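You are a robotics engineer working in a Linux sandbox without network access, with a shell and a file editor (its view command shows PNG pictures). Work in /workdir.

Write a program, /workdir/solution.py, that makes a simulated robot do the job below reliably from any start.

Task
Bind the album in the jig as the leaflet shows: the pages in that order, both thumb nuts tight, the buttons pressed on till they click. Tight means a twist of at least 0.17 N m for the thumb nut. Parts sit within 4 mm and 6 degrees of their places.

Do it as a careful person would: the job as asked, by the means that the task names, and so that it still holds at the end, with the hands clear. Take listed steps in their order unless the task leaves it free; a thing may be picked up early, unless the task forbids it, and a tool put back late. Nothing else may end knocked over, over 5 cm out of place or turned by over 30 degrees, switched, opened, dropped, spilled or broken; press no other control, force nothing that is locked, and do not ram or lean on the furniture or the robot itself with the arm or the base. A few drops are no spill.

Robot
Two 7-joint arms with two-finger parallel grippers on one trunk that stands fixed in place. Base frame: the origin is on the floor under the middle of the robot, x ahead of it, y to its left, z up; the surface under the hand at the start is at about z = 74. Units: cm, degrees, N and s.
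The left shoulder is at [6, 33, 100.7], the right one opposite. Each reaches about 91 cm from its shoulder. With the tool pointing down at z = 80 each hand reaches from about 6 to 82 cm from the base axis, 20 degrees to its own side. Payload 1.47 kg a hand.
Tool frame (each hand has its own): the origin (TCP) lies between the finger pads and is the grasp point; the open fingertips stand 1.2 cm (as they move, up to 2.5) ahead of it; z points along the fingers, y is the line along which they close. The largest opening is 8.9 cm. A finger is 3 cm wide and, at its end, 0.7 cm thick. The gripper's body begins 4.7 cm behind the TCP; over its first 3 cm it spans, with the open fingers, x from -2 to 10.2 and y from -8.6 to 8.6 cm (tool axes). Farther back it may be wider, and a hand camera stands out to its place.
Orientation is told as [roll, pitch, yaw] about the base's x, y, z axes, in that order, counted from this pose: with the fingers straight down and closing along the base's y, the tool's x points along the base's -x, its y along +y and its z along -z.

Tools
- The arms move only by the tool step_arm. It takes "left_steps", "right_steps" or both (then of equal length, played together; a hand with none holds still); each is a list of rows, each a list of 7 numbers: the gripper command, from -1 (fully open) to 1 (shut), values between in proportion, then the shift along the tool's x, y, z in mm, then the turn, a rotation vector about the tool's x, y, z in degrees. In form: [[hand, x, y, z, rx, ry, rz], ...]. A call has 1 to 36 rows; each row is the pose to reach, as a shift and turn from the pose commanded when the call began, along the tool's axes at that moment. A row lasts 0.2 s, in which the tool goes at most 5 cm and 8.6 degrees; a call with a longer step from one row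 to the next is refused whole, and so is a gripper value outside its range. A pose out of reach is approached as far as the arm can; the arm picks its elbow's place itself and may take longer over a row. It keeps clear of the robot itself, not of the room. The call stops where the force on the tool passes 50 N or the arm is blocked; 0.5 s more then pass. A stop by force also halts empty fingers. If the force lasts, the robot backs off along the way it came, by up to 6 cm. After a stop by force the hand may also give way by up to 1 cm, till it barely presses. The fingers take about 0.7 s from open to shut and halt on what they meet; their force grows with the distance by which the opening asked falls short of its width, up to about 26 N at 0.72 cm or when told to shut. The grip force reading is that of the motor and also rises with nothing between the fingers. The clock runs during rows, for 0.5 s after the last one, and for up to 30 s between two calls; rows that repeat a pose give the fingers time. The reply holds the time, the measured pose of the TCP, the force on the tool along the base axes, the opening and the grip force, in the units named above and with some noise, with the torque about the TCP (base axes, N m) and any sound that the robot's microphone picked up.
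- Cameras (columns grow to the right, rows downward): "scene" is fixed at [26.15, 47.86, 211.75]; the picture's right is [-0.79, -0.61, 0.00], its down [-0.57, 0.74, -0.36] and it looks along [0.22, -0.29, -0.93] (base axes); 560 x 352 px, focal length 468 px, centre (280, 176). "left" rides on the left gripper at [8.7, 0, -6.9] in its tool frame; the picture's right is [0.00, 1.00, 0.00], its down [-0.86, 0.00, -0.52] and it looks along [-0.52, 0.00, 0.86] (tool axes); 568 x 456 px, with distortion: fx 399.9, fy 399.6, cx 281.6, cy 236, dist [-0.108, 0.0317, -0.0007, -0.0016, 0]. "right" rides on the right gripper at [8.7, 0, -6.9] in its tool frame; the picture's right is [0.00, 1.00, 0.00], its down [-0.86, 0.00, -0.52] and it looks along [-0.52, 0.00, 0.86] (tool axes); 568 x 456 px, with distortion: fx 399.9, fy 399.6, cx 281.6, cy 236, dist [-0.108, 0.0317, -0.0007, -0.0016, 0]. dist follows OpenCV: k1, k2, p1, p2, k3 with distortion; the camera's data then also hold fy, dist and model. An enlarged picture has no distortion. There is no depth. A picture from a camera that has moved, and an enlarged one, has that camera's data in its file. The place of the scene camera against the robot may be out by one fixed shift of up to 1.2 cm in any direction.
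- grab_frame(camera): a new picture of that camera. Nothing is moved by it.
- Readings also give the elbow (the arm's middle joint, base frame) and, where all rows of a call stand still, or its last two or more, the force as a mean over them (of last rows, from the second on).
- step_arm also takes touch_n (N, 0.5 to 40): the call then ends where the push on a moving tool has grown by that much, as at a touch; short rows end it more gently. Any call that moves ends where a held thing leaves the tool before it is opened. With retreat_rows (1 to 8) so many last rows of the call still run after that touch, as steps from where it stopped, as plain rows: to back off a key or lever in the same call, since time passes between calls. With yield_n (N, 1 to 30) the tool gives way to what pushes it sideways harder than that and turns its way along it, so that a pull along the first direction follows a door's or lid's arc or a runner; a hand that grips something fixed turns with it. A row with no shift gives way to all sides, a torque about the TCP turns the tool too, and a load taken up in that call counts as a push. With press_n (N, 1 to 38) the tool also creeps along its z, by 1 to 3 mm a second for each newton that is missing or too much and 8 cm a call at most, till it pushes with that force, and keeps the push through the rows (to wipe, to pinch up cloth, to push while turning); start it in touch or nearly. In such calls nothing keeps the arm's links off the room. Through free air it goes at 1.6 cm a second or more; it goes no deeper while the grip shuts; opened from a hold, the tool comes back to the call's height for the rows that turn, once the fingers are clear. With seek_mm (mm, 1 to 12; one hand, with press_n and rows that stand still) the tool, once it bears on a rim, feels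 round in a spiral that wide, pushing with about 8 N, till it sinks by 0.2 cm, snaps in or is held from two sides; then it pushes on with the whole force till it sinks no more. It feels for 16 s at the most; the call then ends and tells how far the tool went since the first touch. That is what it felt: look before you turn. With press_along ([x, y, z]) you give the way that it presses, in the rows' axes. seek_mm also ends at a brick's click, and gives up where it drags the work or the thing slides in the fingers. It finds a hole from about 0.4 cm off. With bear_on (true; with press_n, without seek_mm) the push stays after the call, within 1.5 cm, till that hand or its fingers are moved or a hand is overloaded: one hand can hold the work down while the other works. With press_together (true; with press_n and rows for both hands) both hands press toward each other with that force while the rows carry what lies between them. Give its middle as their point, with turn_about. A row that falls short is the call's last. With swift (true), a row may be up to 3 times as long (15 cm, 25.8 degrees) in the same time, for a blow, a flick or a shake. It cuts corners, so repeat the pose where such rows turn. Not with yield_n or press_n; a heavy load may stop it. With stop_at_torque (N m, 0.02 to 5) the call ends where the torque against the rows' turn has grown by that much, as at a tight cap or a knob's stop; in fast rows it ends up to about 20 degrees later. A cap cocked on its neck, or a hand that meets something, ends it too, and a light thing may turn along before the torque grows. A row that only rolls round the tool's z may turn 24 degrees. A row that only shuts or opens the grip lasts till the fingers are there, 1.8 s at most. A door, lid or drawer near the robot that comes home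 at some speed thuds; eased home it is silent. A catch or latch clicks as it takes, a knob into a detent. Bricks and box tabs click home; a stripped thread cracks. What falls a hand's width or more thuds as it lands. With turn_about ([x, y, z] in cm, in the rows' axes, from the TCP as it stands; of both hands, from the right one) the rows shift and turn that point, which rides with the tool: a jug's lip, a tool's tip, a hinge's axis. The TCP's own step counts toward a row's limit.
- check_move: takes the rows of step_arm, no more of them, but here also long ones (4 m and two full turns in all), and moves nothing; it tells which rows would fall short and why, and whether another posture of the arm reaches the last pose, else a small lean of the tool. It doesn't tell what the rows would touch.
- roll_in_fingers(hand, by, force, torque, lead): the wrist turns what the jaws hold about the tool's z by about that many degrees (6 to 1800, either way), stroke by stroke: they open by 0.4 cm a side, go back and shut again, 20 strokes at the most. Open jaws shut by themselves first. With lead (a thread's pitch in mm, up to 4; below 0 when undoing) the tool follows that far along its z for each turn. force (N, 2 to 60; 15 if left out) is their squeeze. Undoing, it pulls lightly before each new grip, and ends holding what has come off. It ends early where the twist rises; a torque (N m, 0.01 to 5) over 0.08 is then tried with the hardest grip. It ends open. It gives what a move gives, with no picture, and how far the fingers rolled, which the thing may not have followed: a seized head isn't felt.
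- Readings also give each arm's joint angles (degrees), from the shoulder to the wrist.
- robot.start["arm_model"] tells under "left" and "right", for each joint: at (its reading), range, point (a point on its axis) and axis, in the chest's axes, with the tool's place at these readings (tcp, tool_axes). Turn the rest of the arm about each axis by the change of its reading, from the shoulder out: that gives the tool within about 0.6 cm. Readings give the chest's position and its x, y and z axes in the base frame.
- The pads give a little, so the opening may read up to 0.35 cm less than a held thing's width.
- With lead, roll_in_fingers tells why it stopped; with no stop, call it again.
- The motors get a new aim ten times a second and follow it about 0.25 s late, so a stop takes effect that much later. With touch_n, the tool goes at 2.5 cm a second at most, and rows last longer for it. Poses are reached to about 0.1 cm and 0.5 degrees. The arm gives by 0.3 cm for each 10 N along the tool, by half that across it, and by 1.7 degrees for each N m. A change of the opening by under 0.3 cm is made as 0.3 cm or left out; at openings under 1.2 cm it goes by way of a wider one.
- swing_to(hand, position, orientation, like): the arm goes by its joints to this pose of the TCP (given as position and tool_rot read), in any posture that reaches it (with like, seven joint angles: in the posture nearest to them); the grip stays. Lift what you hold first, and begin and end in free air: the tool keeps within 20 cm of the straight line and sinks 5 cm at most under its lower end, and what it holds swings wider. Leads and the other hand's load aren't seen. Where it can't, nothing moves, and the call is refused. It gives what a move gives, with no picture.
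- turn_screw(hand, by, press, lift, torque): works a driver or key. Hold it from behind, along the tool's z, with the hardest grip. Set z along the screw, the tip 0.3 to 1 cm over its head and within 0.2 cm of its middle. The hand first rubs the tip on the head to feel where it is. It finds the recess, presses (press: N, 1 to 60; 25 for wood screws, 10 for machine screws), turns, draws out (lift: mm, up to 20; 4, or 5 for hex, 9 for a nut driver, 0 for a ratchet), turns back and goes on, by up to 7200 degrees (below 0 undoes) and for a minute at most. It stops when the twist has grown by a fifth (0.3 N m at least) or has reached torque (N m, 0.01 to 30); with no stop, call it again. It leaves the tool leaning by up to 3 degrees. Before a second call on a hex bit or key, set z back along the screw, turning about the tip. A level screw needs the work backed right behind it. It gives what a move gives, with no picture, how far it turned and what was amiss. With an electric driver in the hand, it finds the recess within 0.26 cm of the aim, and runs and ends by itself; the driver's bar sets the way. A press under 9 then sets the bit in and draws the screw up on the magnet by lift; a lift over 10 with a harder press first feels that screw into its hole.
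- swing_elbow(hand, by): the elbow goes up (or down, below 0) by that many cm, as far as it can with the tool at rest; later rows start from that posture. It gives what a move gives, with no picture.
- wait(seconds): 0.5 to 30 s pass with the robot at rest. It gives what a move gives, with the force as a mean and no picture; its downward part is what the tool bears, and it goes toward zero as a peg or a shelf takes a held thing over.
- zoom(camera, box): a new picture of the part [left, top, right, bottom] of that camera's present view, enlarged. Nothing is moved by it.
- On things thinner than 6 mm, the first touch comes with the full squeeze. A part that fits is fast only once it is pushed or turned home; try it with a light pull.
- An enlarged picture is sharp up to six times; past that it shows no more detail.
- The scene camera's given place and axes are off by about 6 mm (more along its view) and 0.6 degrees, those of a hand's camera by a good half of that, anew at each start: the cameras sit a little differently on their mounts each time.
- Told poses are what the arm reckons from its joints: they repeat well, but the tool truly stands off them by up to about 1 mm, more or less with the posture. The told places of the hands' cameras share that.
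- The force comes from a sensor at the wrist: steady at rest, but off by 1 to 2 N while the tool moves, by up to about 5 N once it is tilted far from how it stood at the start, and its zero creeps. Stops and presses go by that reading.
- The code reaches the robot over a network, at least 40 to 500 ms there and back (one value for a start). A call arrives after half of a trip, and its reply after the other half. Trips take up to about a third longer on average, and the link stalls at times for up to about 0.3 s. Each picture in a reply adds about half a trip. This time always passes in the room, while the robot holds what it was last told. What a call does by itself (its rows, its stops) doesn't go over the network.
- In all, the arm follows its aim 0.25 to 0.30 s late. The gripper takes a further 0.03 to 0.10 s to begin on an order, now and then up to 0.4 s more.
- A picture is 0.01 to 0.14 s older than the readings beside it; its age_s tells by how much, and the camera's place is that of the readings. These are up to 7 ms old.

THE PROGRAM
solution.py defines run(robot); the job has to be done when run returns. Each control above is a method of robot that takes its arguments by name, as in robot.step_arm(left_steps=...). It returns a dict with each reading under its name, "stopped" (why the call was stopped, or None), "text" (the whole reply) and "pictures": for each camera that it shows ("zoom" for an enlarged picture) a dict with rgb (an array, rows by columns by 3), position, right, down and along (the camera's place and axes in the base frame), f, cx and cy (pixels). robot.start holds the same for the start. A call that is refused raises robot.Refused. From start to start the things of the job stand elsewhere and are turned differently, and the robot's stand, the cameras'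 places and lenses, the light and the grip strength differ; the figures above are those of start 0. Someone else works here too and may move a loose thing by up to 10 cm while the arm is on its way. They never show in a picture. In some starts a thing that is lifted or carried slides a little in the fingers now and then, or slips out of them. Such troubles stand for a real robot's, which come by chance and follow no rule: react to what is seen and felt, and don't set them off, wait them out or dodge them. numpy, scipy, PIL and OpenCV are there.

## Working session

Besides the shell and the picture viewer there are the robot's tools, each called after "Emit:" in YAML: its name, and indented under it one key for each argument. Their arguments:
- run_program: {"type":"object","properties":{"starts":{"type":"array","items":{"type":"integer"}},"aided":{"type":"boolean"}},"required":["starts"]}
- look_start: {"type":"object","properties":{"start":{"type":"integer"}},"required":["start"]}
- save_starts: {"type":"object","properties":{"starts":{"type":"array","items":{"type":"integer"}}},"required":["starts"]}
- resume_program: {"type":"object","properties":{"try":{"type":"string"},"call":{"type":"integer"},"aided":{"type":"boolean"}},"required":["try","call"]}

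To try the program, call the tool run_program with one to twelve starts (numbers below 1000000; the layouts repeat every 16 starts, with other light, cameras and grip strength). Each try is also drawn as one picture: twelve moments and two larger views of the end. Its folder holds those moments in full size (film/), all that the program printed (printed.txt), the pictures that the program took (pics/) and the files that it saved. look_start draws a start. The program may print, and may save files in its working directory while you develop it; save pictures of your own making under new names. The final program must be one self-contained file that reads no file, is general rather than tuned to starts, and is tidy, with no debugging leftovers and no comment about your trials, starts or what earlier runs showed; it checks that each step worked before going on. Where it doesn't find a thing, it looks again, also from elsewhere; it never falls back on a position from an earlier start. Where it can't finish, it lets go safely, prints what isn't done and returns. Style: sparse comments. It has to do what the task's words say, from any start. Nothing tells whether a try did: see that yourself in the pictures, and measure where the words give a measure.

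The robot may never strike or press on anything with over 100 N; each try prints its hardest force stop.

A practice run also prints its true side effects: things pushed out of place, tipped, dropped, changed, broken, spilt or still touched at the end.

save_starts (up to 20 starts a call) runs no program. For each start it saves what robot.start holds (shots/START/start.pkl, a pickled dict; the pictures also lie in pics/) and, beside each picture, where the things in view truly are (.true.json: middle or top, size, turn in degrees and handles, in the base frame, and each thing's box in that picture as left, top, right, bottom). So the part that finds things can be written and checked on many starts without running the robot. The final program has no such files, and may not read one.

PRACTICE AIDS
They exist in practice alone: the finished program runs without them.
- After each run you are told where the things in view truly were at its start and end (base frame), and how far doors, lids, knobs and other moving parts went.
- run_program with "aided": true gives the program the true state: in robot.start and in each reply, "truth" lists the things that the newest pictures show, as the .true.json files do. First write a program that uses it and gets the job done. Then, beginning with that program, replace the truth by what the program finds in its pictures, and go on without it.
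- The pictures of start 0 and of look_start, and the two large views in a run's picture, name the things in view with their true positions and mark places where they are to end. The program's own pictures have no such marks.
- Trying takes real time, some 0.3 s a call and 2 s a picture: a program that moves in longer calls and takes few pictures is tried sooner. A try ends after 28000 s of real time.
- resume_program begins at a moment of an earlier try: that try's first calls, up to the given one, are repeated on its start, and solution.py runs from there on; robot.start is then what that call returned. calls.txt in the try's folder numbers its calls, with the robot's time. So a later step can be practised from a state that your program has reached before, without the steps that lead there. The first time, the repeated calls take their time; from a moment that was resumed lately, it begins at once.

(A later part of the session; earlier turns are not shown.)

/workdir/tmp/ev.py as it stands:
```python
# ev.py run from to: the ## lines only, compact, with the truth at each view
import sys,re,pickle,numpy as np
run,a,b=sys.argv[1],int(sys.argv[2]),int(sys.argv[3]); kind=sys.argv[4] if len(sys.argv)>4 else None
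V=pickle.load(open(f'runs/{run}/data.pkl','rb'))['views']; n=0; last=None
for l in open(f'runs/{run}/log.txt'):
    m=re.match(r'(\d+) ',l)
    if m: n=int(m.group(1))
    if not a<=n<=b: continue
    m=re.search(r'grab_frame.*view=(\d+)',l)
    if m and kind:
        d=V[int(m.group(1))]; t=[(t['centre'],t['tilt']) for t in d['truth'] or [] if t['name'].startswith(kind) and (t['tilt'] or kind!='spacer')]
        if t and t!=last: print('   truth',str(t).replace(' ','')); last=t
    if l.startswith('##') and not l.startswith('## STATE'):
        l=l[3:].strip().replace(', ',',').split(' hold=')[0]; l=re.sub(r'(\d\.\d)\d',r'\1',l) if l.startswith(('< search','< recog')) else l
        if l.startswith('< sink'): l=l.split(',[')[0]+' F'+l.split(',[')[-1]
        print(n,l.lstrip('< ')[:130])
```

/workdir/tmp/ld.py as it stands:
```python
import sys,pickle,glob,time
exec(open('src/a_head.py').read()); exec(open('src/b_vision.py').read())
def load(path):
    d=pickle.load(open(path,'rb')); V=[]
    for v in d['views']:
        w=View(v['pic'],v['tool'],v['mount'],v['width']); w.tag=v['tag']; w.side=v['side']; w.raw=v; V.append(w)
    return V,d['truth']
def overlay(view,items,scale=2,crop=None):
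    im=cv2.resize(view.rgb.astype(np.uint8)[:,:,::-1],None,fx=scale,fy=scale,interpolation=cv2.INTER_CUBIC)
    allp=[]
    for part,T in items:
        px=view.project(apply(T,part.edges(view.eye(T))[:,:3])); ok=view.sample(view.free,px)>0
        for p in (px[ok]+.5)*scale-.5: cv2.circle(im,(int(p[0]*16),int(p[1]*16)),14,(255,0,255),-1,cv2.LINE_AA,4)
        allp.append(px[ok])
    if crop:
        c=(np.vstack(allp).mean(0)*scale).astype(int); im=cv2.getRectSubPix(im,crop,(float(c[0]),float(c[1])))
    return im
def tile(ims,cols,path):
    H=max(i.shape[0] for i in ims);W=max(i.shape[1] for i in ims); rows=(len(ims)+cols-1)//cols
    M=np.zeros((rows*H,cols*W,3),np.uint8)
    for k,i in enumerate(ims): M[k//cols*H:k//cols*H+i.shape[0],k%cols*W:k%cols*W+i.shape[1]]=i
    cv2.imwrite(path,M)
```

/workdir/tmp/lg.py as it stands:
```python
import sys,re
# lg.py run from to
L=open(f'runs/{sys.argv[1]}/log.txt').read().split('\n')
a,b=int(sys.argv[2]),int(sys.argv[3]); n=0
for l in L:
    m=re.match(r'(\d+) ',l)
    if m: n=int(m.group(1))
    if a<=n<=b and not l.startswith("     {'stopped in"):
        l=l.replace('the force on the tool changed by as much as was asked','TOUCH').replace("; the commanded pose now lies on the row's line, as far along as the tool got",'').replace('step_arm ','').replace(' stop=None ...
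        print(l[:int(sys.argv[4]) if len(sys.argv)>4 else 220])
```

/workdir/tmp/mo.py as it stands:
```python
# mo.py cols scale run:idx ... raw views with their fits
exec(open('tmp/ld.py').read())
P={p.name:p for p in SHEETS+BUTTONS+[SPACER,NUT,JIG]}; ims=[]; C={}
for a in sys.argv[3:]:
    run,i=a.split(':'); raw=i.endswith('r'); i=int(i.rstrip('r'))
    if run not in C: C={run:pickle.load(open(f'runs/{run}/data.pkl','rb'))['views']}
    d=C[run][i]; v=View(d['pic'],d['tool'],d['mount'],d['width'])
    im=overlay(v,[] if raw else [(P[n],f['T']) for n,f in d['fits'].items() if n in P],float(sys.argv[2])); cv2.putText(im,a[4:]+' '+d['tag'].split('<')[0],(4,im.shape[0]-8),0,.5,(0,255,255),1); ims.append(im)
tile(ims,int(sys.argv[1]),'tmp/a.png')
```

```bash
cd /workdir && python3 tmp/mo.py 2 1.2 033_start112:57 033_start112:58 033_start112:60 033_start112:61
```

```text
(no output)
```

View /workdir/tmp/a.png

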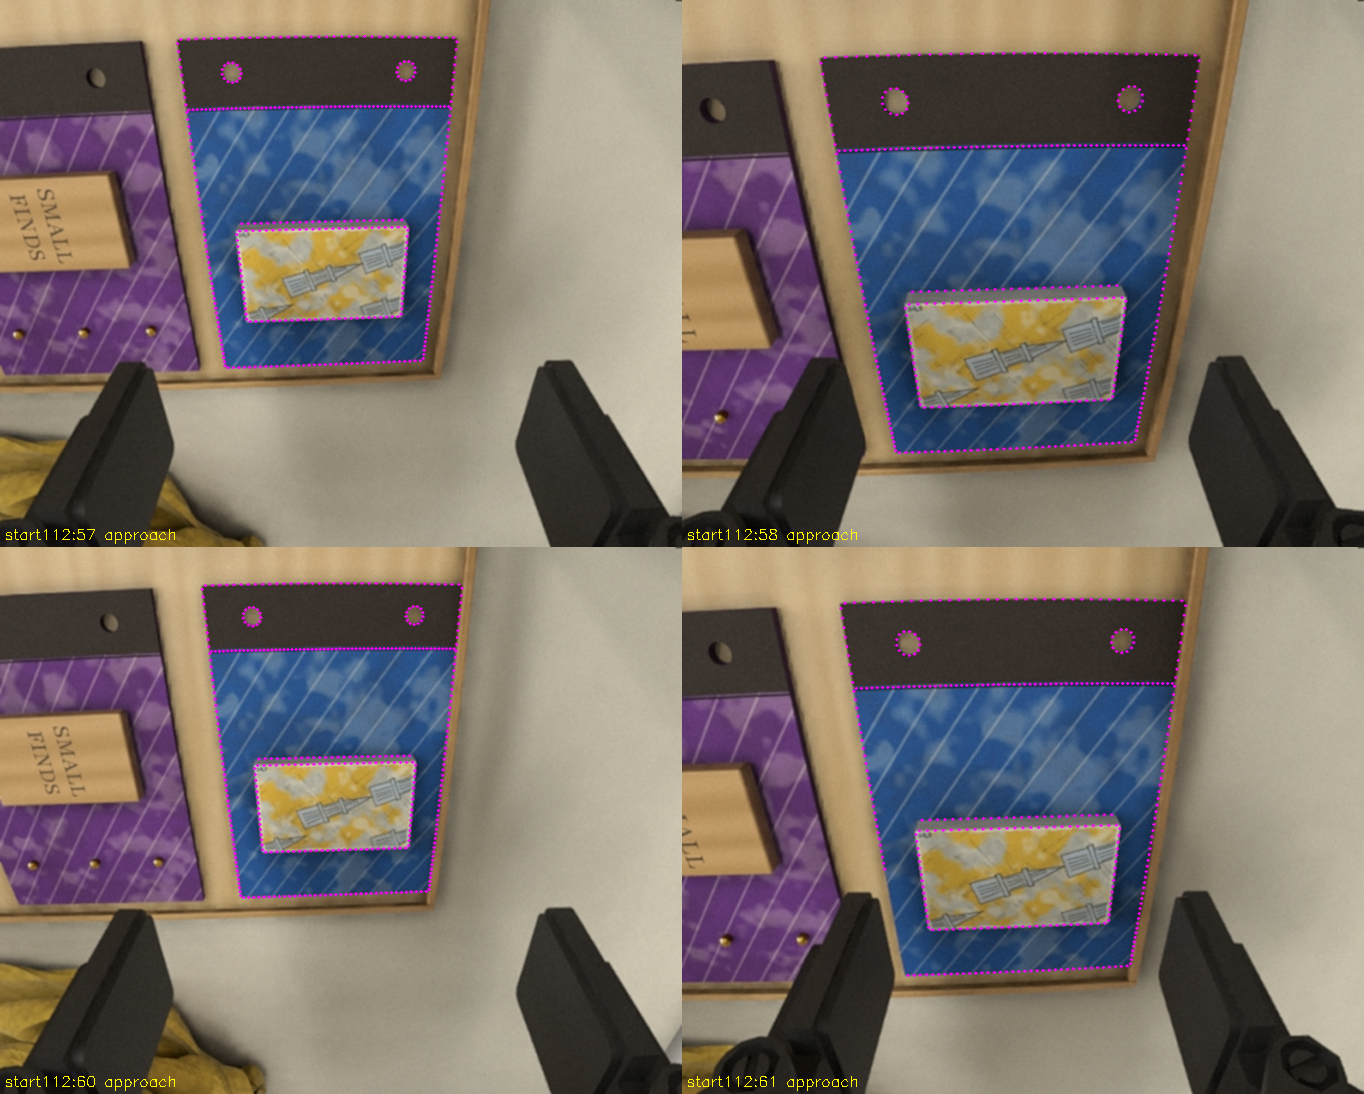

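```bash
cd /workdir && python3 tmp/ev.py 033_start122 66 160 spacer | cut -c1-150; python3 tmp/lg.py 033_start122 98 132 230 | grep "t=" | grep -v swing | cut -c1-210
```

```text
66 take (l,True,1.79,[0.03,0.0,0.02,-0.1,-0.2,0.15])
67 DROP in carry
69 !! Slipped  in play:696 (fit_part)
69 The spacer strip slipped out of the fingers and is taken anew.
   truth [([49.2,-7.0,74.8],146)]
76 search (spacer,<49.3 -5.4 82.6 y179.0 t0.2>,(spacer,<48.8 -7.0 73.9 y175.7 t33.0>))
78 recognise (v17,spacer,<49.1 -7.1 74.4 y174.8 t34.3>,0.9)
80 recognise (v18,spacer,<49.0 -7.1 74.4 y174.9 t34.4>,0.9)
81 sink (0.20,to,0.00 F-0.3,0.0,1.2])
84 !! Amiss  in take:1165 (take)
86 search (spacer,<49.0 -7.1 74.4 y174.9 t34.4>,(spacer,<49.1 -6.7 74.0 y174.8 t0.0>))
89 recognise (v20,spacer,<49.0 -7.0 75.0 y174.9 t13.0>,0.7)
91 recognise (v21,spacer,<49.2 -7.1 74.4 y174.7 t33.6>,0.9)
93 recognise (v22,spacer,<49.2 -7.1 74.3 y174.8 t33.6>,0.9)
95 recognise (v23,spacer,<49.2 -7.1 74.4 y174.9 t34.0>,0.9)
96 sink (1.33,to,0.00 F-0.3,-0.2,0.6])
97 !! Amiss  in take:1165 (take)
99 search (spacer,<49.2 -7.1 74.4 y174.9 t34.0>,(spacer,<49.0 -6.9 74.0 y174.9 t0.0>))
101 recognise (v25,spacer,<49.0 -7.1 74.4 y175.0 t34.2>,0.9)
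103 recognise (v26,spacer,<49.0 -7.1 74.4 y174.7 t34.4>,0.9)
104 sink (0.24,to,0.00 F0.0,0.2,1.0])
108 !! Blocked the right arm was held up in arrive:729 (take)
   truth [([49.2,-7.0,74.8],145)]
110 search (spacer,<49.0 -7.1 74.4 y174.7 t34.4>,(spacer,<48.8 -7.0 73.9 y175.7 t32.7>))
112 recognise (v28,spacer,<49.1 -7.2 74.4 y174.8 t34.7>,0.9)
115 recognise (v29,spacer,<49.2 -7.1 74.4 y175.0 t34.2>,0.9)
116 sink (2.20,to,0.00 F0.0,0.2,0.6])
118 !! Blocked the right arm was held up in arrive:729 (take)
121 search (spacer,<49.2 -7.1 74.4 y175.0 t34.2>,(spacer,<49.1 -7.0 74.4 y175.1 t34.1>))
123 recognise (v31,spacer,<49.1 -7.1 74.3 y174.9 t34.4>,0.9)
125 recognise (v32,spacer,<49.0 -7.2 74.4 y174.9 t34.5>,0.9)
126 sink (0.00,to,0.00 F-0.2,0.0,0.8])
130 !! Blocked the right arm was held up in arrive:729 (take)
131 !! Blocked the right arm was held up in arrive:729 (search)
133 search (spacer,<49.0 -7.2 74.4 y174.9 t34.5>,(spacer,<49.1 -6.2 74.0 y171.7 t0.0>))
136 recognise (v34,spacer,<49.2 -6.2 74.0 y171.8 t0.0>,0.9)
138 recognise (v35,spacer,<49.2 -6.2 74.0 y171.7 t0.0>,0.9)
139 sink (-0.01,to,0.00 F-0.1,0.3,0.7])
140 take (r,False,1.79,[-2.16,0.0,-0.01,-0.0,0.2,-0.24])
141 !! Amiss  in fit_part:1399 (fit_part)
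141 > put_down spacer
144 sink (0.00,to,-0.60 F-0.2,0.1,1.0])
146 put_down <34.09 3.38 74.03 y179.8 t0.0>
   truth [([34.2,3.4,74.3],180)]
148 recognise (v36,spacer,<34.1 3.3 74.0 y179.6 t0.0>,0.9)
150 recognise (v37,spacer,<34.1 3.3 74.0 y179.6 t0.0>,0.9)
151 sink (0.02,to,0.00 F-0.3,0.2,0.7])
152 take (r,True,1.79,[0.03,0.0,-0.02,-0.0,-0.3,0.1])
   truth [([49.3,-5.5,83.0],180)]
155 fit v38 spacer q=0.97 d=[0.05,0.0,-0.05,-0.0,-0.39,-0.58]
155 look_at_load [0.08,0.0,-0.08,0.0,-0.69,-0.49]
155 fit v38 posts q=0.03 d=[-0.21,0.12,-0.03,-0.0,-0.0,0.33]
155 !! Amiss  in find_album:1264 (find_album)
155 > put_down spacer
157 sink (-0.08,to,-0.60 F-0.5,0.1,0.8])
159 put_down <31.91 3.40 74.03 y179.7 t0.0>
98 t=212 r {} n=23 [50.7,-4.49,98.07] [0.0,14.0,-120.0] w=8.88 F=[-0.5,0.3,0.3] M=[-0.06,-0.06,-0.03] J=[11,3,19,116,8,50,-34]
100 t=216 r {} n=12 [49.02,-6.93,85.09] [0.0,0.1,174.7] w=8.88 F=[-0.2,0.1,0.6] M=[-0.02,-0.04,0.01] J=[19,15,13,119,-5,46,40]
102 t=227 r {'touch_n': 8} n=5 [46.92,-6.26,80.34] [10.3,0.0,174.7] w=2.27 F=[-0.4,0.1,0.7] M=[0.0,-0.06,0.01] J=[25,22,11,116,-16,50,52]
104 t=230 r {'touch_n': 3.0} n=8 [46.97,-6.27,77.64] [10.2,0.0,174.7] w=2.27 F=[0.0,0.2,1.0] M=[-0.01,-0.03,0.01] J=[26,25,10,117,-17,46,53] stop=row 8 (right hand): TOUCH
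105 t=231 r {} n=1 [46.97,-6.45,77.66] [10.4,-0.1,174.7] w=0.99 F=[-1.1,-2.8,2.8] M=[-0.07,-0.01,0.05] J=[26,25,10,117,-17,47,53]
106 t=232 r {} n=1 [46.92,-6.31,77.67] [10.4,-0.1,174.7] w=2.80 F=[-0.2,0.3,0.8] M=[-0.01,-0.01,0.0] J=[26,25,10,117,-17,47,54]
107 t=233 r {} n=2 [47.0,-6.3,81.69] [10.4,-0.1,174.7] w=2.80 F=[-0.2,-0.5,0.1] M=[0.08,-0.03,0.0] J=[25,21,11,116,-15,52,52]
108 t=235 r {} n=7 [48.77,-5.45,79.64] [32.0,1.5,175.9] w=0.00 F=[-4.7,-2.1,4.2] M=[0.18,-0.17,0.13] J=[37,37,7,95,-27,74,61] stop=row 7 (right hand): the force on the tool passed its limit at 53 N (the reading
109 t=237 r {} n=9 [52.31,-7.04,97.92] [0.6,13.7,179.7] w=8.83 F=[0.1,-0.1,0.6] M=[0.01,0.03,0.01] J=[24,3,9,114,-11,51,38]
111 t=241 r {} n=6 [44.66,-5.92,86.51] [10.0,-1.1,175.4] w=8.83 F=[-0.1,0.2,0.6] M=[-0.02,-0.01,0.01] J=[27,13,11,117,-11,58,49]
113 t=247 r {'touch_n': 8} n=24 [50.72,-5.84,86.42] [-30.5,-10.2,-22.9] w=2.32 F=[0.1,0.0,0.9] M=[0.06,0.0,-0.01] J=[21,38,27,85,-35,89,-98]
114 t=251 r {'touch_n': 8} n=5 [51.51,-5.91,81.09] [-34.6,0.6,-5.6] w=2.32 F=[-0.1,0.2,0.8] M=[0.04,-0.03,0.02] J=[21,46,27,83,-39,88,-116]
116 t=253 r {'touch_n': 3.0} n=12 [51.46,-5.79,78.88] [-34.4,-0.5,-4.6] w=2.32 F=[0.0,0.2,0.6] M=[0.02,-0.02,0.0] J=[22,47,27,84,-41,85,-114] stop=row 7 (right hand): TOUCH
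117 t=254 r {} n=2 [51.45,-5.86,82.9] [-34.2,-0.7,-4.6] w=2.32 F=[-0.3,-0.4,1.0] M=[0.1,-0.03,0.02] J=[21,43,28,84,-39,88,-116]
118 t=256 r {} n=7 [50.19,-5.34,80.23] [-31.6,-1.8,-5.0] w=0.00 F=[-2.0,-13.1,42.4] M=[1.46,0.06,0.03] J=[20,42,28,90,-40,82,-112]
119 t=262 r {} n=24 [49.94,-7.81,90.34] [21.1,-1.8,-166.7] w=8.88 F=[-0.1,0.2,0.6] M=[-0.01,-0.01,0.0] J=[31,18,8,104,-22,70,35]
120 t=265 r {} n=12 [50.7,-9.7,98.07] [-0.4,13.9,120.1] w=8.88 F=[-0.1,0.2,0.8] M=[-0.01,0.01,0.0] J=[31,6,2,108,-15,67,100]
122 t=274 r {} n=10 [44.91,-5.96,87.98] [10.1,0.0,175.4] w=8.88 F=[0.0,0.3,0.8] M=[-0.03,-0.02,0.0] J=[30,12,9,117,-11,59,49]
124 t=279 r {'touch_n': 8} n=5 [44.82,-6.08,83.34] [10.2,0.0,175.3] w=2.27 F=[0.1,0.3,1.2] M=[-0.01,0.02,0.0] J=[30,16,8,119,-12,52,51]
126 t=283 r {'touch_n': 3.0} n=16 [44.84,-6.13,77.4] [10.0,-0.5,174.8] w=2.27 F=[-0.2,0.0,0.8] M=[0.01,-0.03,0.0] J=[30,23,7,121,-14,45,53]
127 t=285 r {} n=1 [44.84,-6.1,77.35] [10.4,-0.5,174.8] w=0.96 F=[-0.1,0.2,1.0] M=[-0.01,-0.02,0.0] J=[30,23,7,120,-14,45,53]
128 t=286 r {} n=1 [44.88,-6.08,77.45] [10.3,-0.5,174.8] w=2.85 F=[0.3,-0.3,3.1] M=[0.06,-0.05,0.0] J=[30,23,7,120,-14,45,53]
129 t=287 r {} n=2 [44.75,-6.13,81.38] [10.2,-0.4,174.8] w=2.85 F=[-0.5,-0.2,0.3] M=[0.02,-0.08,0.02] J=[30,18,8,120,-13,50,52]
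130 t=289 r {} n=8 [49.1,-5.46,79.11] [31.3,0.5,175.9] w=0.00 F=[-20.8,-14.9,29.5] M=[2.01,-0.88,0.85] J=[39,38,3,94,-25,74,59]
131 t=293 r {} n=17 [51.29,-3.56,96.69] [0.5,10.6,-121.3] w=8.88 F=[-0.1,0.3,0.6] M=[-0.07,0.0,-0.01] J=[15,7,17,112,3,52,-28]
132 t=296 r {} n=11 [52.09,-7.25,98.09] [0.0,13.8,-179.7] w=8.88 F=[0.1,-0.1,0.5] M=[0.0,0.03,0.01] J=[18,2,14,116,-10,51,37]
```

```bash
cd /workdir && python3 tmp/ev.py 033_start122 226 312 spacer | grep -v "recognise\|Amiss" | cut -c1-150; python3 tmp/lg.py 033_start122 240 300 230 | grep "touch_n': 3\|press_n" | cut -c1-200; echo; python3 tmp/ev.py 033_start114 414 460 orange | grep -v "Amiss" | cut -c1-150;  python3 tmp/lg.py 033_start114 420 470 230 | grep -A1 "touch_n': 3" | grep "t=" | cut -c1-200
```

```text
226 sink (0.05,to,0.00 F0.5,-0.3,0.3])
227 take (l,True,1.79,[-0.01,0.0,-0.04,-0.0,0.1,-0.08])
228 DROP in carry
230 !! Slipped  in play:696 (fit_part)
230 The spacer strip slipped out of the fingers and is taken anew.
   truth [([53.9,0.4,75.5],180),([51.1,-4.3,74.3],180)]
237 search (spacer,<50.1 -2.3 82.6 y177.9 t0.2>,(spacer,<50.9 -4.1 74.0 y177.2 t0.0>))
243 sink (0.62,to,0.00 F-0.4,0.2,1.6])
247 search (spacer,<51.0 -4.2 74.0 y177.1 t0.0>,(spacer,<51.1 -4.1 74.0 y177.2 t0.0>))
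252 sink (0.65,to,0.00 F-0.6,0.3,1.6])
255 search (spacer,<51.0 -4.3 74.0 y177.1 t0.0>,(spacer,<51.0 -4.3 74.0 y177.2 t0.0>))
260 sink (1.19,to,0.00 F-0.8,-0.2,1.1])
263 sink (0.54,to,-0.40 F-0.6,0.5,0.9])
   truth [([53.9,0.3,75.5],180),([51.1,-4.3,74.3],180)]
267 search (spacer,<51.0 -4.3 74.0 y177.1 t0.0>,(spacer,<51.0 -4.2 74.0 y177.1 t0.0>))
273 sink (0.62,to,0.00 F-0.1,0.4,1.7])
277 search (spacer,<51.1 -4.2 74.0 y177.1 t0.0>,(spacer,<51.1 -4.1 74.0 y177.1 t0.0>))
282 sink (0.65,to,0.00 F-0.8,0.3,1.6])
285 search (spacer,<51.0 -4.3 74.0 y177.1 t0.0>,(spacer,<51.0 -4.2 74.0 y177.2 t0.0>))
290 sink (1.18,to,0.00 F-0.6,0.2,0.7])
293 sink (0.54,to,-0.40 F-0.9,0.2,1.0])
297 search (spacer,<51.0 -4.3 74.0 y177.1 t0.0>,(spacer,<50.9 -4.2 74.0 y177.1 t0.0>))
303 sink (0.64,to,0.00 F-0.4,0.5,1.5])
307 search (spacer,<51.0 -4.2 74.0 y177.1 t0.0>,(spacer,<51.1 -4.1 74.0 y177.2 t0.0>))
312 sink (0.62,to,0.00 F-0.5,0.5,1.1])
243 t=511 r {'touch_n': 3.0} n=13 [53.28,-4.36,77.3] [0.0,0.1,-2.9] w=2.75 F=[-0.4,0.2,1.6] M=[-0.04,-0.12,-0.02] J=[4,35,30,108,-25,44,-130] stop=row 11 (right hand): TOUCH
252 t=532 r {'touch_n': 3.0} n=15 [46.7,-4.07,77.33] [-0.2,0.1,177.1] w=2.24 F=[-0.6,0.3,1.6] M=[-0.09,-0.06,-0.01] J=[27,23,8,122,-6,35,42] stop=row 14 (right hand): TOUCH
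260 t=547 r {'touch_n': 3.0} n=8 [51.13,-4.27,77.87] [0.0,-0.2,176.9] w=2.32 F=[-0.8,-0.2,1.1] M=[-0.01,-0.12,0.0] J=[25,28,8,113,-6,40,39] stop=row 6 (right hand): TOUCH
263 t=551 r {'touch_n': 3.0} n=7 [51.19,-4.27,77.7] [-0.1,0.0,177.0] w=0.00 F=[-0.6,0.5,0.9] M=[-0.06,-0.1,-0.01] J=[25,28,8,113,-6,39,39] stop=row 3 (right hand): TOUCH
264 t=555 r {'press_n': 4} n=13 [46.14,-4.08,77.51] [-0.1,0.0,177.3] w=0.00 F=[-0.5,0.6,1.0] M=[-0.09,-0.07,0.01] J=[27,22,9,123,-6,35,42]
273 t=573 r {'touch_n': 3.0} n=12 [53.34,-4.4,77.3] [0.1,0.0,-3.0] w=2.75 F=[-0.1,0.4,1.7] M=[-0.07,-0.1,-0.02] J=[8,34,25,108,-20,42,-132] stop=row 11 (right hand): TOUCH
282 t=594 r {'touch_n': 3.0} n=16 [46.7,-4.13,77.33] [0.1,0.2,177.2] w=2.32 F=[-0.8,0.3,1.6] M=[-0.06,-0.11,0.0] J=[31,23,5,122,-4,35,41] stop=row 14 (right hand): TOUCH
290 t=610 r {'touch_n': 3.0} n=8 [51.13,-4.29,77.86] [-0.2,0.2,176.9] w=2.27 F=[-0.6,0.2,0.7] M=[-0.04,-0.09,0.0] J=[28,28,5,113,-4,39,38] stop=row 6 (right hand): TOUCH
293 t=614 r {'touch_n': 3.0} n=9 [51.04,-4.24,77.7] [-0.1,0.1,176.9] w=0.00 F=[-0.9,0.2,1.0] M=[-0.04,-0.12,-0.01] J=[28,28,5,114,-4,39,38] stop=row 5 (right hand): TOUCH
294 t=617 r {'press_n': 4} n=13 [46.01,-4.02,77.55] [-0.1,0.1,176.9] w=0.00 F=[-0.7,0.3,0.6] M=[-0.04,-0.1,-0.01] J=[30,22,6,123,-4,35,42]

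414 take (r,True,1.92,[-0.02,0.0,0.08,-0.3,0.1,-0.1])
415 DROP in carry
417 !! Slipped  in play:696 (fit_part)
417 The orange button slipped out of the fingers and is taken anew.
419 search (orange,<59.1 -10.5 81.7 y-173.6 t0.4>,(orange,<67.3 -14.8 74.5 y-0.0 t0.0>))
421 recognise (v91,orange,<67.3 -14.9 74.5 y0.0 t0.0>,0.9)
423 recognise (v92,orange,<67.2 -14.9 73.9 y-0.0 t0.0>,0.8)
424 sink (0.78,to,0.00 F0.4,0.1,0.2])
427 search (orange,<67.2 -14.9 73.9 y-0.0 t0.0>,(orange,<67.3 -14.8 73.9 y0.0 t0.0>))
430 recognise (v94,orange,<67.3 -14.9 73.9 y-0.0 t0.0>,0.9)
432 recognise (v95,orange,<67.2 -14.9 73.9 y-0.0 t0.0>,0.8)
433 sink (0.83,to,0.00 F0.4,-0.1,0.1])
436 search (orange,<67.2 -14.9 73.9 y-0.0 t0.0>,(orange,<67.2 -14.7 74.5 y-0.0 t0.0>))
438 recognise (v97,orange,<67.3 -15.0 74.5 y0.0 t0.0>,0.8)
440 recognise (v98,orange,<67.2 -14.9 73.9 y-0.0 t0.0>,0.8)
441 sink (0.83,to,0.00 F0.0,0.5,0.0])
444 search (orange,<67.2 -14.9 73.9 y-0.0 t0.0>,(orange,<67.4 -14.8 74.5 y0.0 t0.0>))
446 recognise (v100,orange,<67.1 -14.9 73.9 y-0.0 t0.0>,0.9)
448 recognise (v101,orange,<67.2 -14.9 73.9 y-0.0 t0.0>,0.9)
449 sink (0.83,to,0.00 F0.3,-0.2,-0.3])
452 search (orange,<67.2 -14.9 73.9 y-0.0 t0.0>,(orange,<67.3 -14.8 73.9 y0.0 t0.0>))
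454 recognise (v103,orange,<67.3 -14.9 74.5 y0.0 t0.0>,0.8)
456 recognise (v104,orange,<67.2 -14.9 73.9 y-0.0 t0.0>,0.8)
457 sink (0.83,to,0.00 F-0.2,-0.2,0.3])
460 search (orange,<67.2 -14.9 73.9 y-0.0 t0.0>,(orange,<67.3 -14.7 74.5 y0.0 t0.0>))
424 t=1322 r {'touch_n': 3.0} n=13 [67.27,-14.89,77.48] [-0.1,-0.2,-165.3] w=2.96 F=[0.4,0.1,0.2] M=[0.01,0.05,0.0] J=[16,46,0,82,0,52,2] stop=row 11 (right hand): TOUCH
433 t=1359 r {'touch_n': 3.0} n=15 [67.32,-14.97,77.53] [0.1,0.1,-74.8] w=2.48 F=[0.4,-0.1,0.1] M=[0.01,0.05,0.01] J=[6,47,14,82,-12,52,-82] stop=row 14 (right hand): TOUCH
441 t=1391 r {'touch_n': 3.0} n=11 [67.26,-14.95,77.53] [0.1,-0.2,-120.1] w=2.44 F=[0.0,0.5,0.0] M=[-0.02,-0.03,0.0] J=[10,46,9,83,-9,52,-38] stop=row 8 (right hand): TOUCH
449 t=1421 r {'touch_n': 3.0} n=12 [67.29,-14.9,77.53] [0.3,0.0,150.2] w=2.48 F=[0.3,-0.2,-0.3] M=[-0.01,0.0,0.0] J=[20,46,-4,82,4,52,44] stop=row 10 (right hand): TOUCH
457 t=1452 r {'touch_n': 3.0} n=16 [67.3,-14.94,77.53] [-0.3,0.0,-165.2] w=2.44 F=[-0.2,-0.2,0.3] M=[0.02,-0.06,0.0] J=[15,46,2,83,-1,52,2] stop=row 15 (right hand): TOUCH
465 t=1482 r {'touch_n': 3.0} n=8 [67.35,-14.92,77.52] [0.1,-0.2,-75.0] w=2.44 F=[0.1,0.0,0.0] M=[-0.01,0.01,0.0] J=[5,47,16,82,-15,53,-80] stop=row 7 (right hand): TOUCH
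```

```bash
cd /workdir && python3 tmp/ev.py 033_start115 450 505 pink | cut -c1-150;  python3 tmp/ev.py 033_start118 574 645 pink | cut -c1-150; python3 tmp/lg.py 033_start118 592 602 230 | grep "t=" | cut -c1-200
```

```text
450 sink (0.06,to,0.00 F0.1,-0.1,-0.1])
451 take (r,True,1.90,[0.09,0.0,-0.06,0.2,-0.0,0.1])
452 !! Amiss  in fit_part:1399 (fit_part)
452 > put_down pink
452 DROP in carry
454 !! Slipped  in play:696 (put_down)
454 The pink button slipped out of the fingers and is taken anew.
   truth [([62.8,-3.8,74.4],180)]
461 search (pink,<54.2 0.8 79.3 y-173.1 t0.2>,(pink/Upturned,<62.7 -3.8 74.6 y-0.0 t0.0>))
463 recognise (v96,pink/Upturned,<62.9 -3.8 74.6 y-0.0 t0.0>,0.9)
465 recognise (v97,pink/Upturned,<63.1 -3.9 74.6 y-0.0 t0.0>,0.8)
467 sink (0.71,to,0.00 F-0.9,-0.8,1.5])
468 !! Amiss  in take:1165 (take)
475 search (pink,<63.1 -3.9 74.6 y-0.0 t0.0>,(pink/Upturned,<62.8 -3.6 74.6 y-0.0 t0.0>))
481 recognise (v99,pink/Upturned,<62.9 -3.7 74.6 y-0.0 t0.0>,0.9)
483 recognise (v100,pink/Upturned,<63.2 -3.6 74.6 y0.0 t0.0>,0.8)
484 sink (0.86,to,0.00 F-0.8,-1.1,1.0])
485 !! Amiss  in take:1165 (take)
492 search (pink,<63.2 -3.6 74.6 y0.0 t0.0>,(pink/Upturned,<63.0 -3.7 74.6 y-0.0 t0.0>))
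498 recognise (v102,pink/Upturned,<62.9 -3.8 74.6 y-0.0 t0.0>,0.9)
500 recognise (v103,pink/Upturned,<63.1 -3.9 74.6 y-0.0 t0.0>,0.8)
501 sink (0.73,to,0.00 F-0.8,-0.6,1.4])
502 !! Amiss  in take:1165 (take)
574 sink (-0.01,to,0.00 F-1.0,-0.2,0.4])
575 take (r,True,1.96,[0.03,0.0,-0.02,0.3,0.0,-0.27])
576 !! Amiss  in fit_part:1399 (fit_part)
576 > put_down pink
576 DROP in carry
578 !! Slipped  in play:696 (put_down)
578 The pink button slipped out of the fingers and is taken anew.
   truth [([47.6,7.2,74.4],180)]
585 search (pink,<43.6 9.0 76.5 y179.7 t0.3>,(pink/Upturned,<47.5 7.0 74.6 y-0.0 t0.0>))
587 recognise (v129,pink/Upturned,<47.7 7.1 74.6 y-0.0 t0.0>,0.9)
589 recognise (v130,pink/Upturned,<47.8 7.0 74.6 y-0.0 t0.0>,0.9)
590 sink (0.02,to,0.00 F0.4,0.2,0.4])
591 take (l,True,1.96,[0.01,0.0,-0.03,-0.0,-0.0,-0.0])
592 > turn_up pink/Upturned
592 > put_down pink/Upturned
594 sink (0.00,to,-0.60 F0.5,0.0,0.3])
596 put_down <43.64 9.04 74.03 y90.0 t0.0>
598 sink (0.88,to,0.00 F-0.1,-0.3,1.0])
601 !! Amiss  in tip_over:1219 (turn_up)
606 search (pink,<43.6 9.0 74.0 y90.0 t0.0>,(pink/Upturned,<43.8 9.1 74.6 y-0.0 t0.0>))
608 recognise (v132,pink/Upturned,<43.8 8.9 74.6 y-0.0 t0.0>,0.9)
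610 recognise (v133,pink/Upturned,<44.0 8.8 74.6 y0.0 t0.0>,0.9)
611 sink (-0.04,to,0.00 F0.2,-0.2,0.5])
612 take (l,True,1.96,[0.02,0.0,0.04,0.1,-0.0,-0.0])
613 > turn_up pink/Upturned
613 > put_down pink/Upturned
615 sink (0.03,to,-0.60 F0.0,-0.1,0.3])
617 put_down <43.74 9.09 74.03 y90.0 t0.0>
619 sink (0.88,to,0.00 F-0.2,-0.6,1.1])
622 !! Amiss  in tip_over:1219 (turn_up)
   truth [([43.7,9.0,74.4],180)]
627 search (pink,<43.7 9.0 74.0 y90.0 t0.0>,(pink/Upturned,<43.6 8.9 74.0 y-0.0 t0.0>))
629 recognise (v135,pink/Upturned,<43.8 8.9 74.6 y-0.0 t0.0>,0.9)
631 recognise (v136,pink/Upturned,<43.9 8.8 74.6 y-0.0 t0.0>,0.9)
632 sink (-0.03,to,0.00 F0.0,-0.1,0.2])
633 take (l,True,2.00,[-0.01,0.0,0.02,0.0,0.1,-0.0])
634 > turn_up pink/Upturned
634 > put_down pink/Upturned
636 sink (0.01,to,-0.60 F-0.1,0.3,0.7])
638 put_down <43.66 9.03 74.03 y90.0 t0.0>
640 sink (0.82,to,0.00 F-0.2,-0.5,1.9])
643 !! Amiss  in tip_over:1219 (turn_up)
645 search (pink,<43.6 9.0 74.0 y90.0 t0.0>,(pink/Upturned,<43.7 8.8 74.6 y-0.0 t0.0>))
592 t=1507 l {} n=2 [47.55,7.23,78.31] [0.0,0.0,150.0] w=1.96 F=[0.0,0.1,0.4] M=[-0.01,0.01,-0.02] J=[18,21,13,124,-8,36,8]
593 t=1510 l {} n=10 [43.7,8.97,79.36] [-0.3,-0.2,90.1] w=1.96 F=[0.6,-0.1,0.4] M=[0.02,0.11,-0.02] J=[8,14,24,133,-10,34,-50]
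594 t=1513 l {'touch_n': 2.5} n=12 [43.64,9.04,76.84] [0.0,0.2,90.1] w=1.96 F=[0.5,0.0,0.3] M=[0.0,0.08,-0.01] J=[9,18,22,134,-13,30,-48] stop=row 10 (left hand): TOUCH
595 t=1514 l {} n=1 [43.64,9.04,76.84] [0.0,0.2,90.1] w=2.95 F=[0.5,0.2,0.2] M=[-0.03,0.09,-0.01] J=[9,18,22,134,-13,30,-48]
596 t=1516 l {} n=3 [43.63,9.05,83.36] [-0.1,0.2,90.1] w=2.95 F=[0.4,-0.4,0.3] M=[0.06,0.07,-0.02] J=[7,8,26,132,-5,40,-54]
597 t=1519 l {} n=15 [43.66,10.77,79.39] [0.0,71.9,89.9] w=2.95 F=[0.1,-0.8,0.6] M=[0.18,0.1,-0.08] J=[-49,41,52,138,67,44,-156]
598 t=1521 l {'touch_n': 3.0} n=9 [43.63,10.78,77.21] [0.1,71.6,90.1] w=2.95 F=[-0.1,-0.3,1.0] M=[0.21,0.09,-0.05] J=[-47,45,49,136,67,43,-158] stop=row 7 (left hand): TOUCH
599 t=1523 l {} n=1 [43.64,10.8,77.2] [0.2,71.7,90.1] w=1.08 F=[0.1,-0.3,1.0] M=[0.21,0.1,-0.07] J=[-47,45,49,136,67,43,-158]
600 t=1524 l {} n=1 [43.64,10.8,77.21] [0.2,71.7,90.1] w=2.95 F=[0.0,-0.2,0.8] M=[0.19,0.09,-0.06] J=[-47,45,49,136,67,43,-158]
601 t=1525 l {} n=2 [43.64,10.8,81.15] [0.2,71.6,90.2] w=2.95 F=[0.1,-0.5,0.9] M=[0.21,0.1,-0.07] J=[-51,38,54,139,68,46,-154]
602 t=1527 l {} n=5 [43.59,10.81,89.94] [1.0,72.0,91.1] w=8.83 F=[0.1,-0.1,0.5] M=[0.14,0.1,-0.07] J=[-62,18,66,142,73,60,-144]
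```

```bash
cd /workdir && python3 tmp/mo.py 3 0.8 033_start114:90 033_start114:92 033_start114:98 033_start115:95 033_start115:96 033_start115:97 033_start118:131 033_start118:133 033_start122:18; grep -n "grab_frame" runs/033_start122/log.txt | awk '$1 ~ /:(237|239|24[0-9]|25[0-9])$/' | cut -c1-80; cp tmp/a.png tmp/a1.png
```

```text
508:237 grab_frame {'camera': 'right'} view=55
514:240 grab_frame {'camera': 'right'} view=56
518:242 grab_frame {'camera': 'right'} view=57
530:247 grab_frame {'camera': 'right'} view=58
534:249 grab_frame {'camera': 'right'} view=59
538:251 grab_frame {'camera': 'right'} view=60
548:255 grab_frame {'camera': 'right'} view=61
552:257 grab_frame {'camera': 'right'} view=62
556:259 grab_frame {'camera': 'right'} view=63
```

View /workdir/tmp/a1.png

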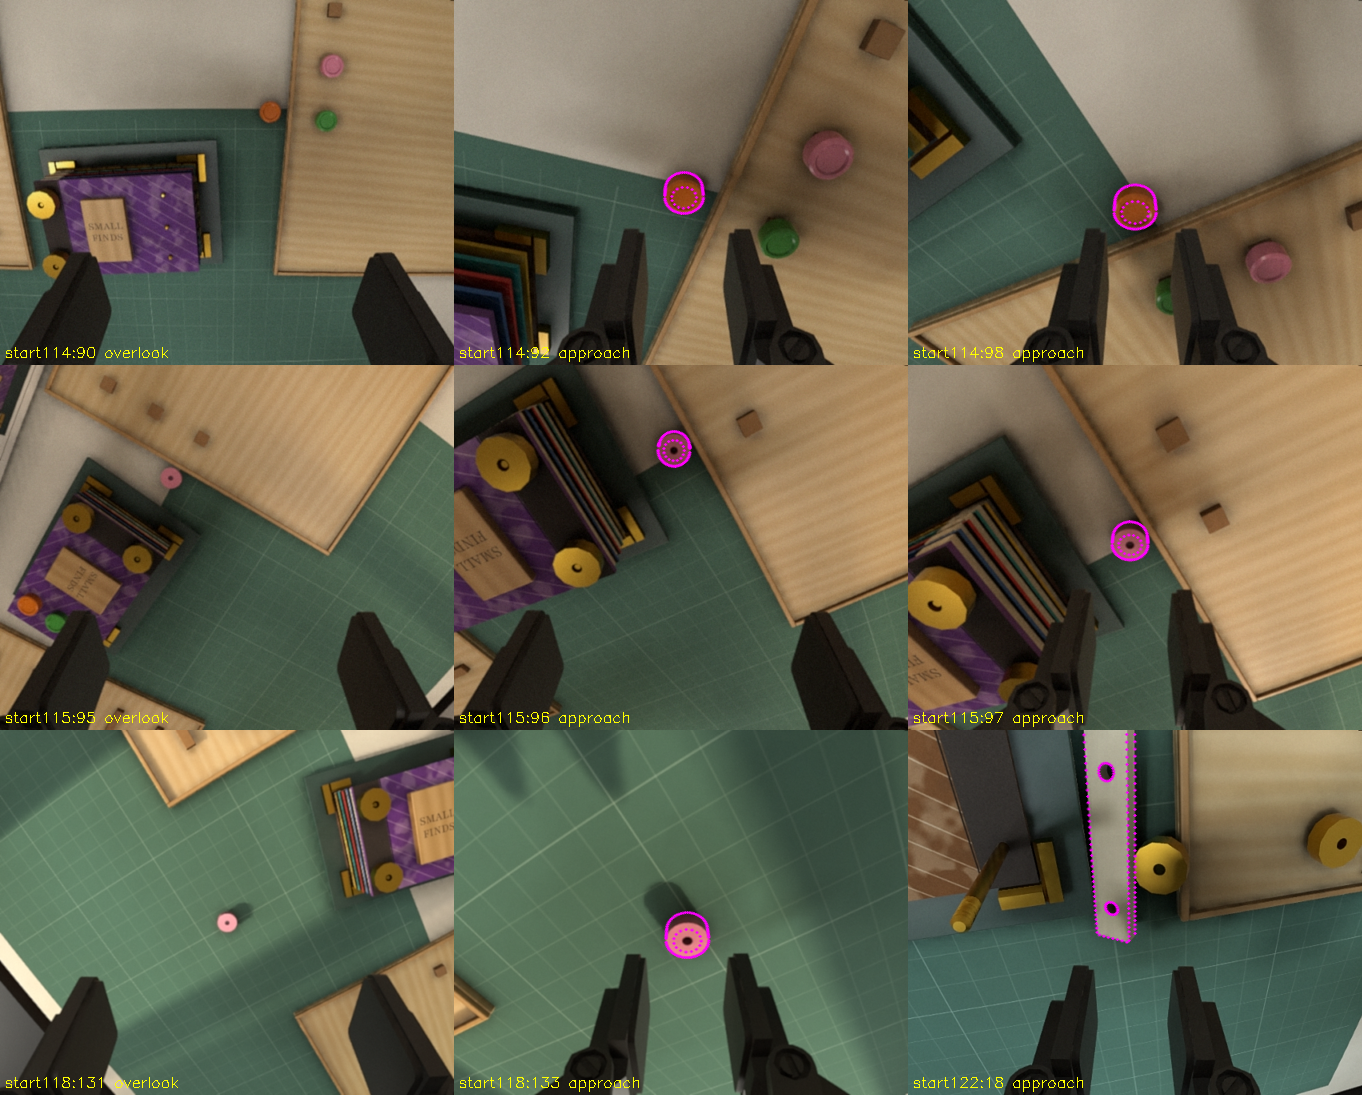

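```bash
cd /workdir; ls; wc -l src/*.py; cat build.sh; cat src/a_head.py
```

```text
base.py
build.sh
data
exp.py
geo.py
pics
runs
shots
solution.py
src
src_old1
src_old2
src_old3
src_old4
src_old5
src_old6
start0
tmp
   90 src/a_head.py
  502 src/b_vision.py
  197 src/c_arm.py
  663 src/d_task.py
  137 src/z_dev.py
 1589 total
#!/bin/sh
cd /workdir
if [ "$1" = final ]; then cat src/a_head.py src/b_vision.py src/c_arm.py src/d_task.py > solution.py
else cat src/a_head.py src/b_vision.py src/c_arm.py src/d_task.py $1 src/z_dev.py > solution.py; fi
python3 -c "import ast;ast.parse(open('/workdir/solution.py').read())" && wc -l solution.py
"""Binds the post-bound album in its jig. Lengths are in cm, angles in degrees, poses are 4 x 4."""
import re
from contextlib import suppress
from itertools import islice, product

import cv2
import numpy as np
from scipy import fft, ndimage
from scipy.optimize import least_squares
from scipy.spatial.distance import cdist
from scipy.spatial.transform import Rotation

DOWN = np.diag([-1.0, 1.0, -1.0, 1.0])


# Poses

def shift(x=0.0, y=0.0, z=0.0):
    T = np.eye(4)
    T[:3, 3] = x, y, z
    return T


def turn(x=0.0, y=0.0, z=0.0):
    T = np.eye(4)
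    T[:3, :3] = cv2.Rodrigues(np.radians(np.array([x, y, z], float)))[0]
    return T


def flat(x, y, z, yaw=0.0):
    return shift(x, y, z) @ turn(z=yaw)


def pose(d):
    return shift(*d[:3]) @ turn(*d[3:])


def nudged(T, d):
    """T shifted by d[:3] and turned about its own origin by d[3:], both along the base axes."""
    return shift(*(T[:3, 3] + d[:3])) @ turn(*d[3:]) @ shift(*-T[:3, 3]) @ T


def offset(A, B):
    """The d for which nudged(A, d) is B."""
    spin = Rotation.from_matrix(B[:3, :3] @ A[:3, :3].T).as_rotvec(degrees=True)
    return np.r_[B[:3, 3] - A[:3, 3], spin]


def apply(T, points):
    return np.asarray(points, float) @ T[:3, :3].T + T[:3, 3]


def inv(T):
    return np.linalg.inv(T)


def wrap(angle, period=360.0):
    return (angle + period / 2) % period - period / 2


def yaw_of(T):
    return np.degrees(np.arctan2(T[1, 0] - T[0, 1], T[0, 0] + T[1, 1]))


def tilt_of(T):
    return np.degrees(np.arccos(np.clip(T[2, 2], -1, 1)))


def lean_of(T):
    return offset(flat(0, 0, 0, yaw_of(T)), T)[3:]


def gap(A, B):
    return np.hypot(*(A[:2, 3] - B[:2, 3]))


def aimed_at(camera, z):
    return camera[:2, 3] + camera[:2, 2] * (z - camera[2, 3]) / camera[2, 2]


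def crossing(eyes, points):
    """Where the rays from the eyes through the points pass closest."""
    rays = [(point - eye) / np.linalg.norm(point - eye) for eye, point in zip(eyes, points)]
    across = [np.eye(3) - np.outer(ray, ray) for ray in rays]
    return np.linalg.solve(sum(across), sum(A @ eye for A, eye in zip(across, eyes)))


def fingertip(opening):
    """How far the fingertips stand ahead of the TCP."""
    return np.sqrt(5.25 ** 2 - (opening / 2 - 1) ** 2) - 2.72
```

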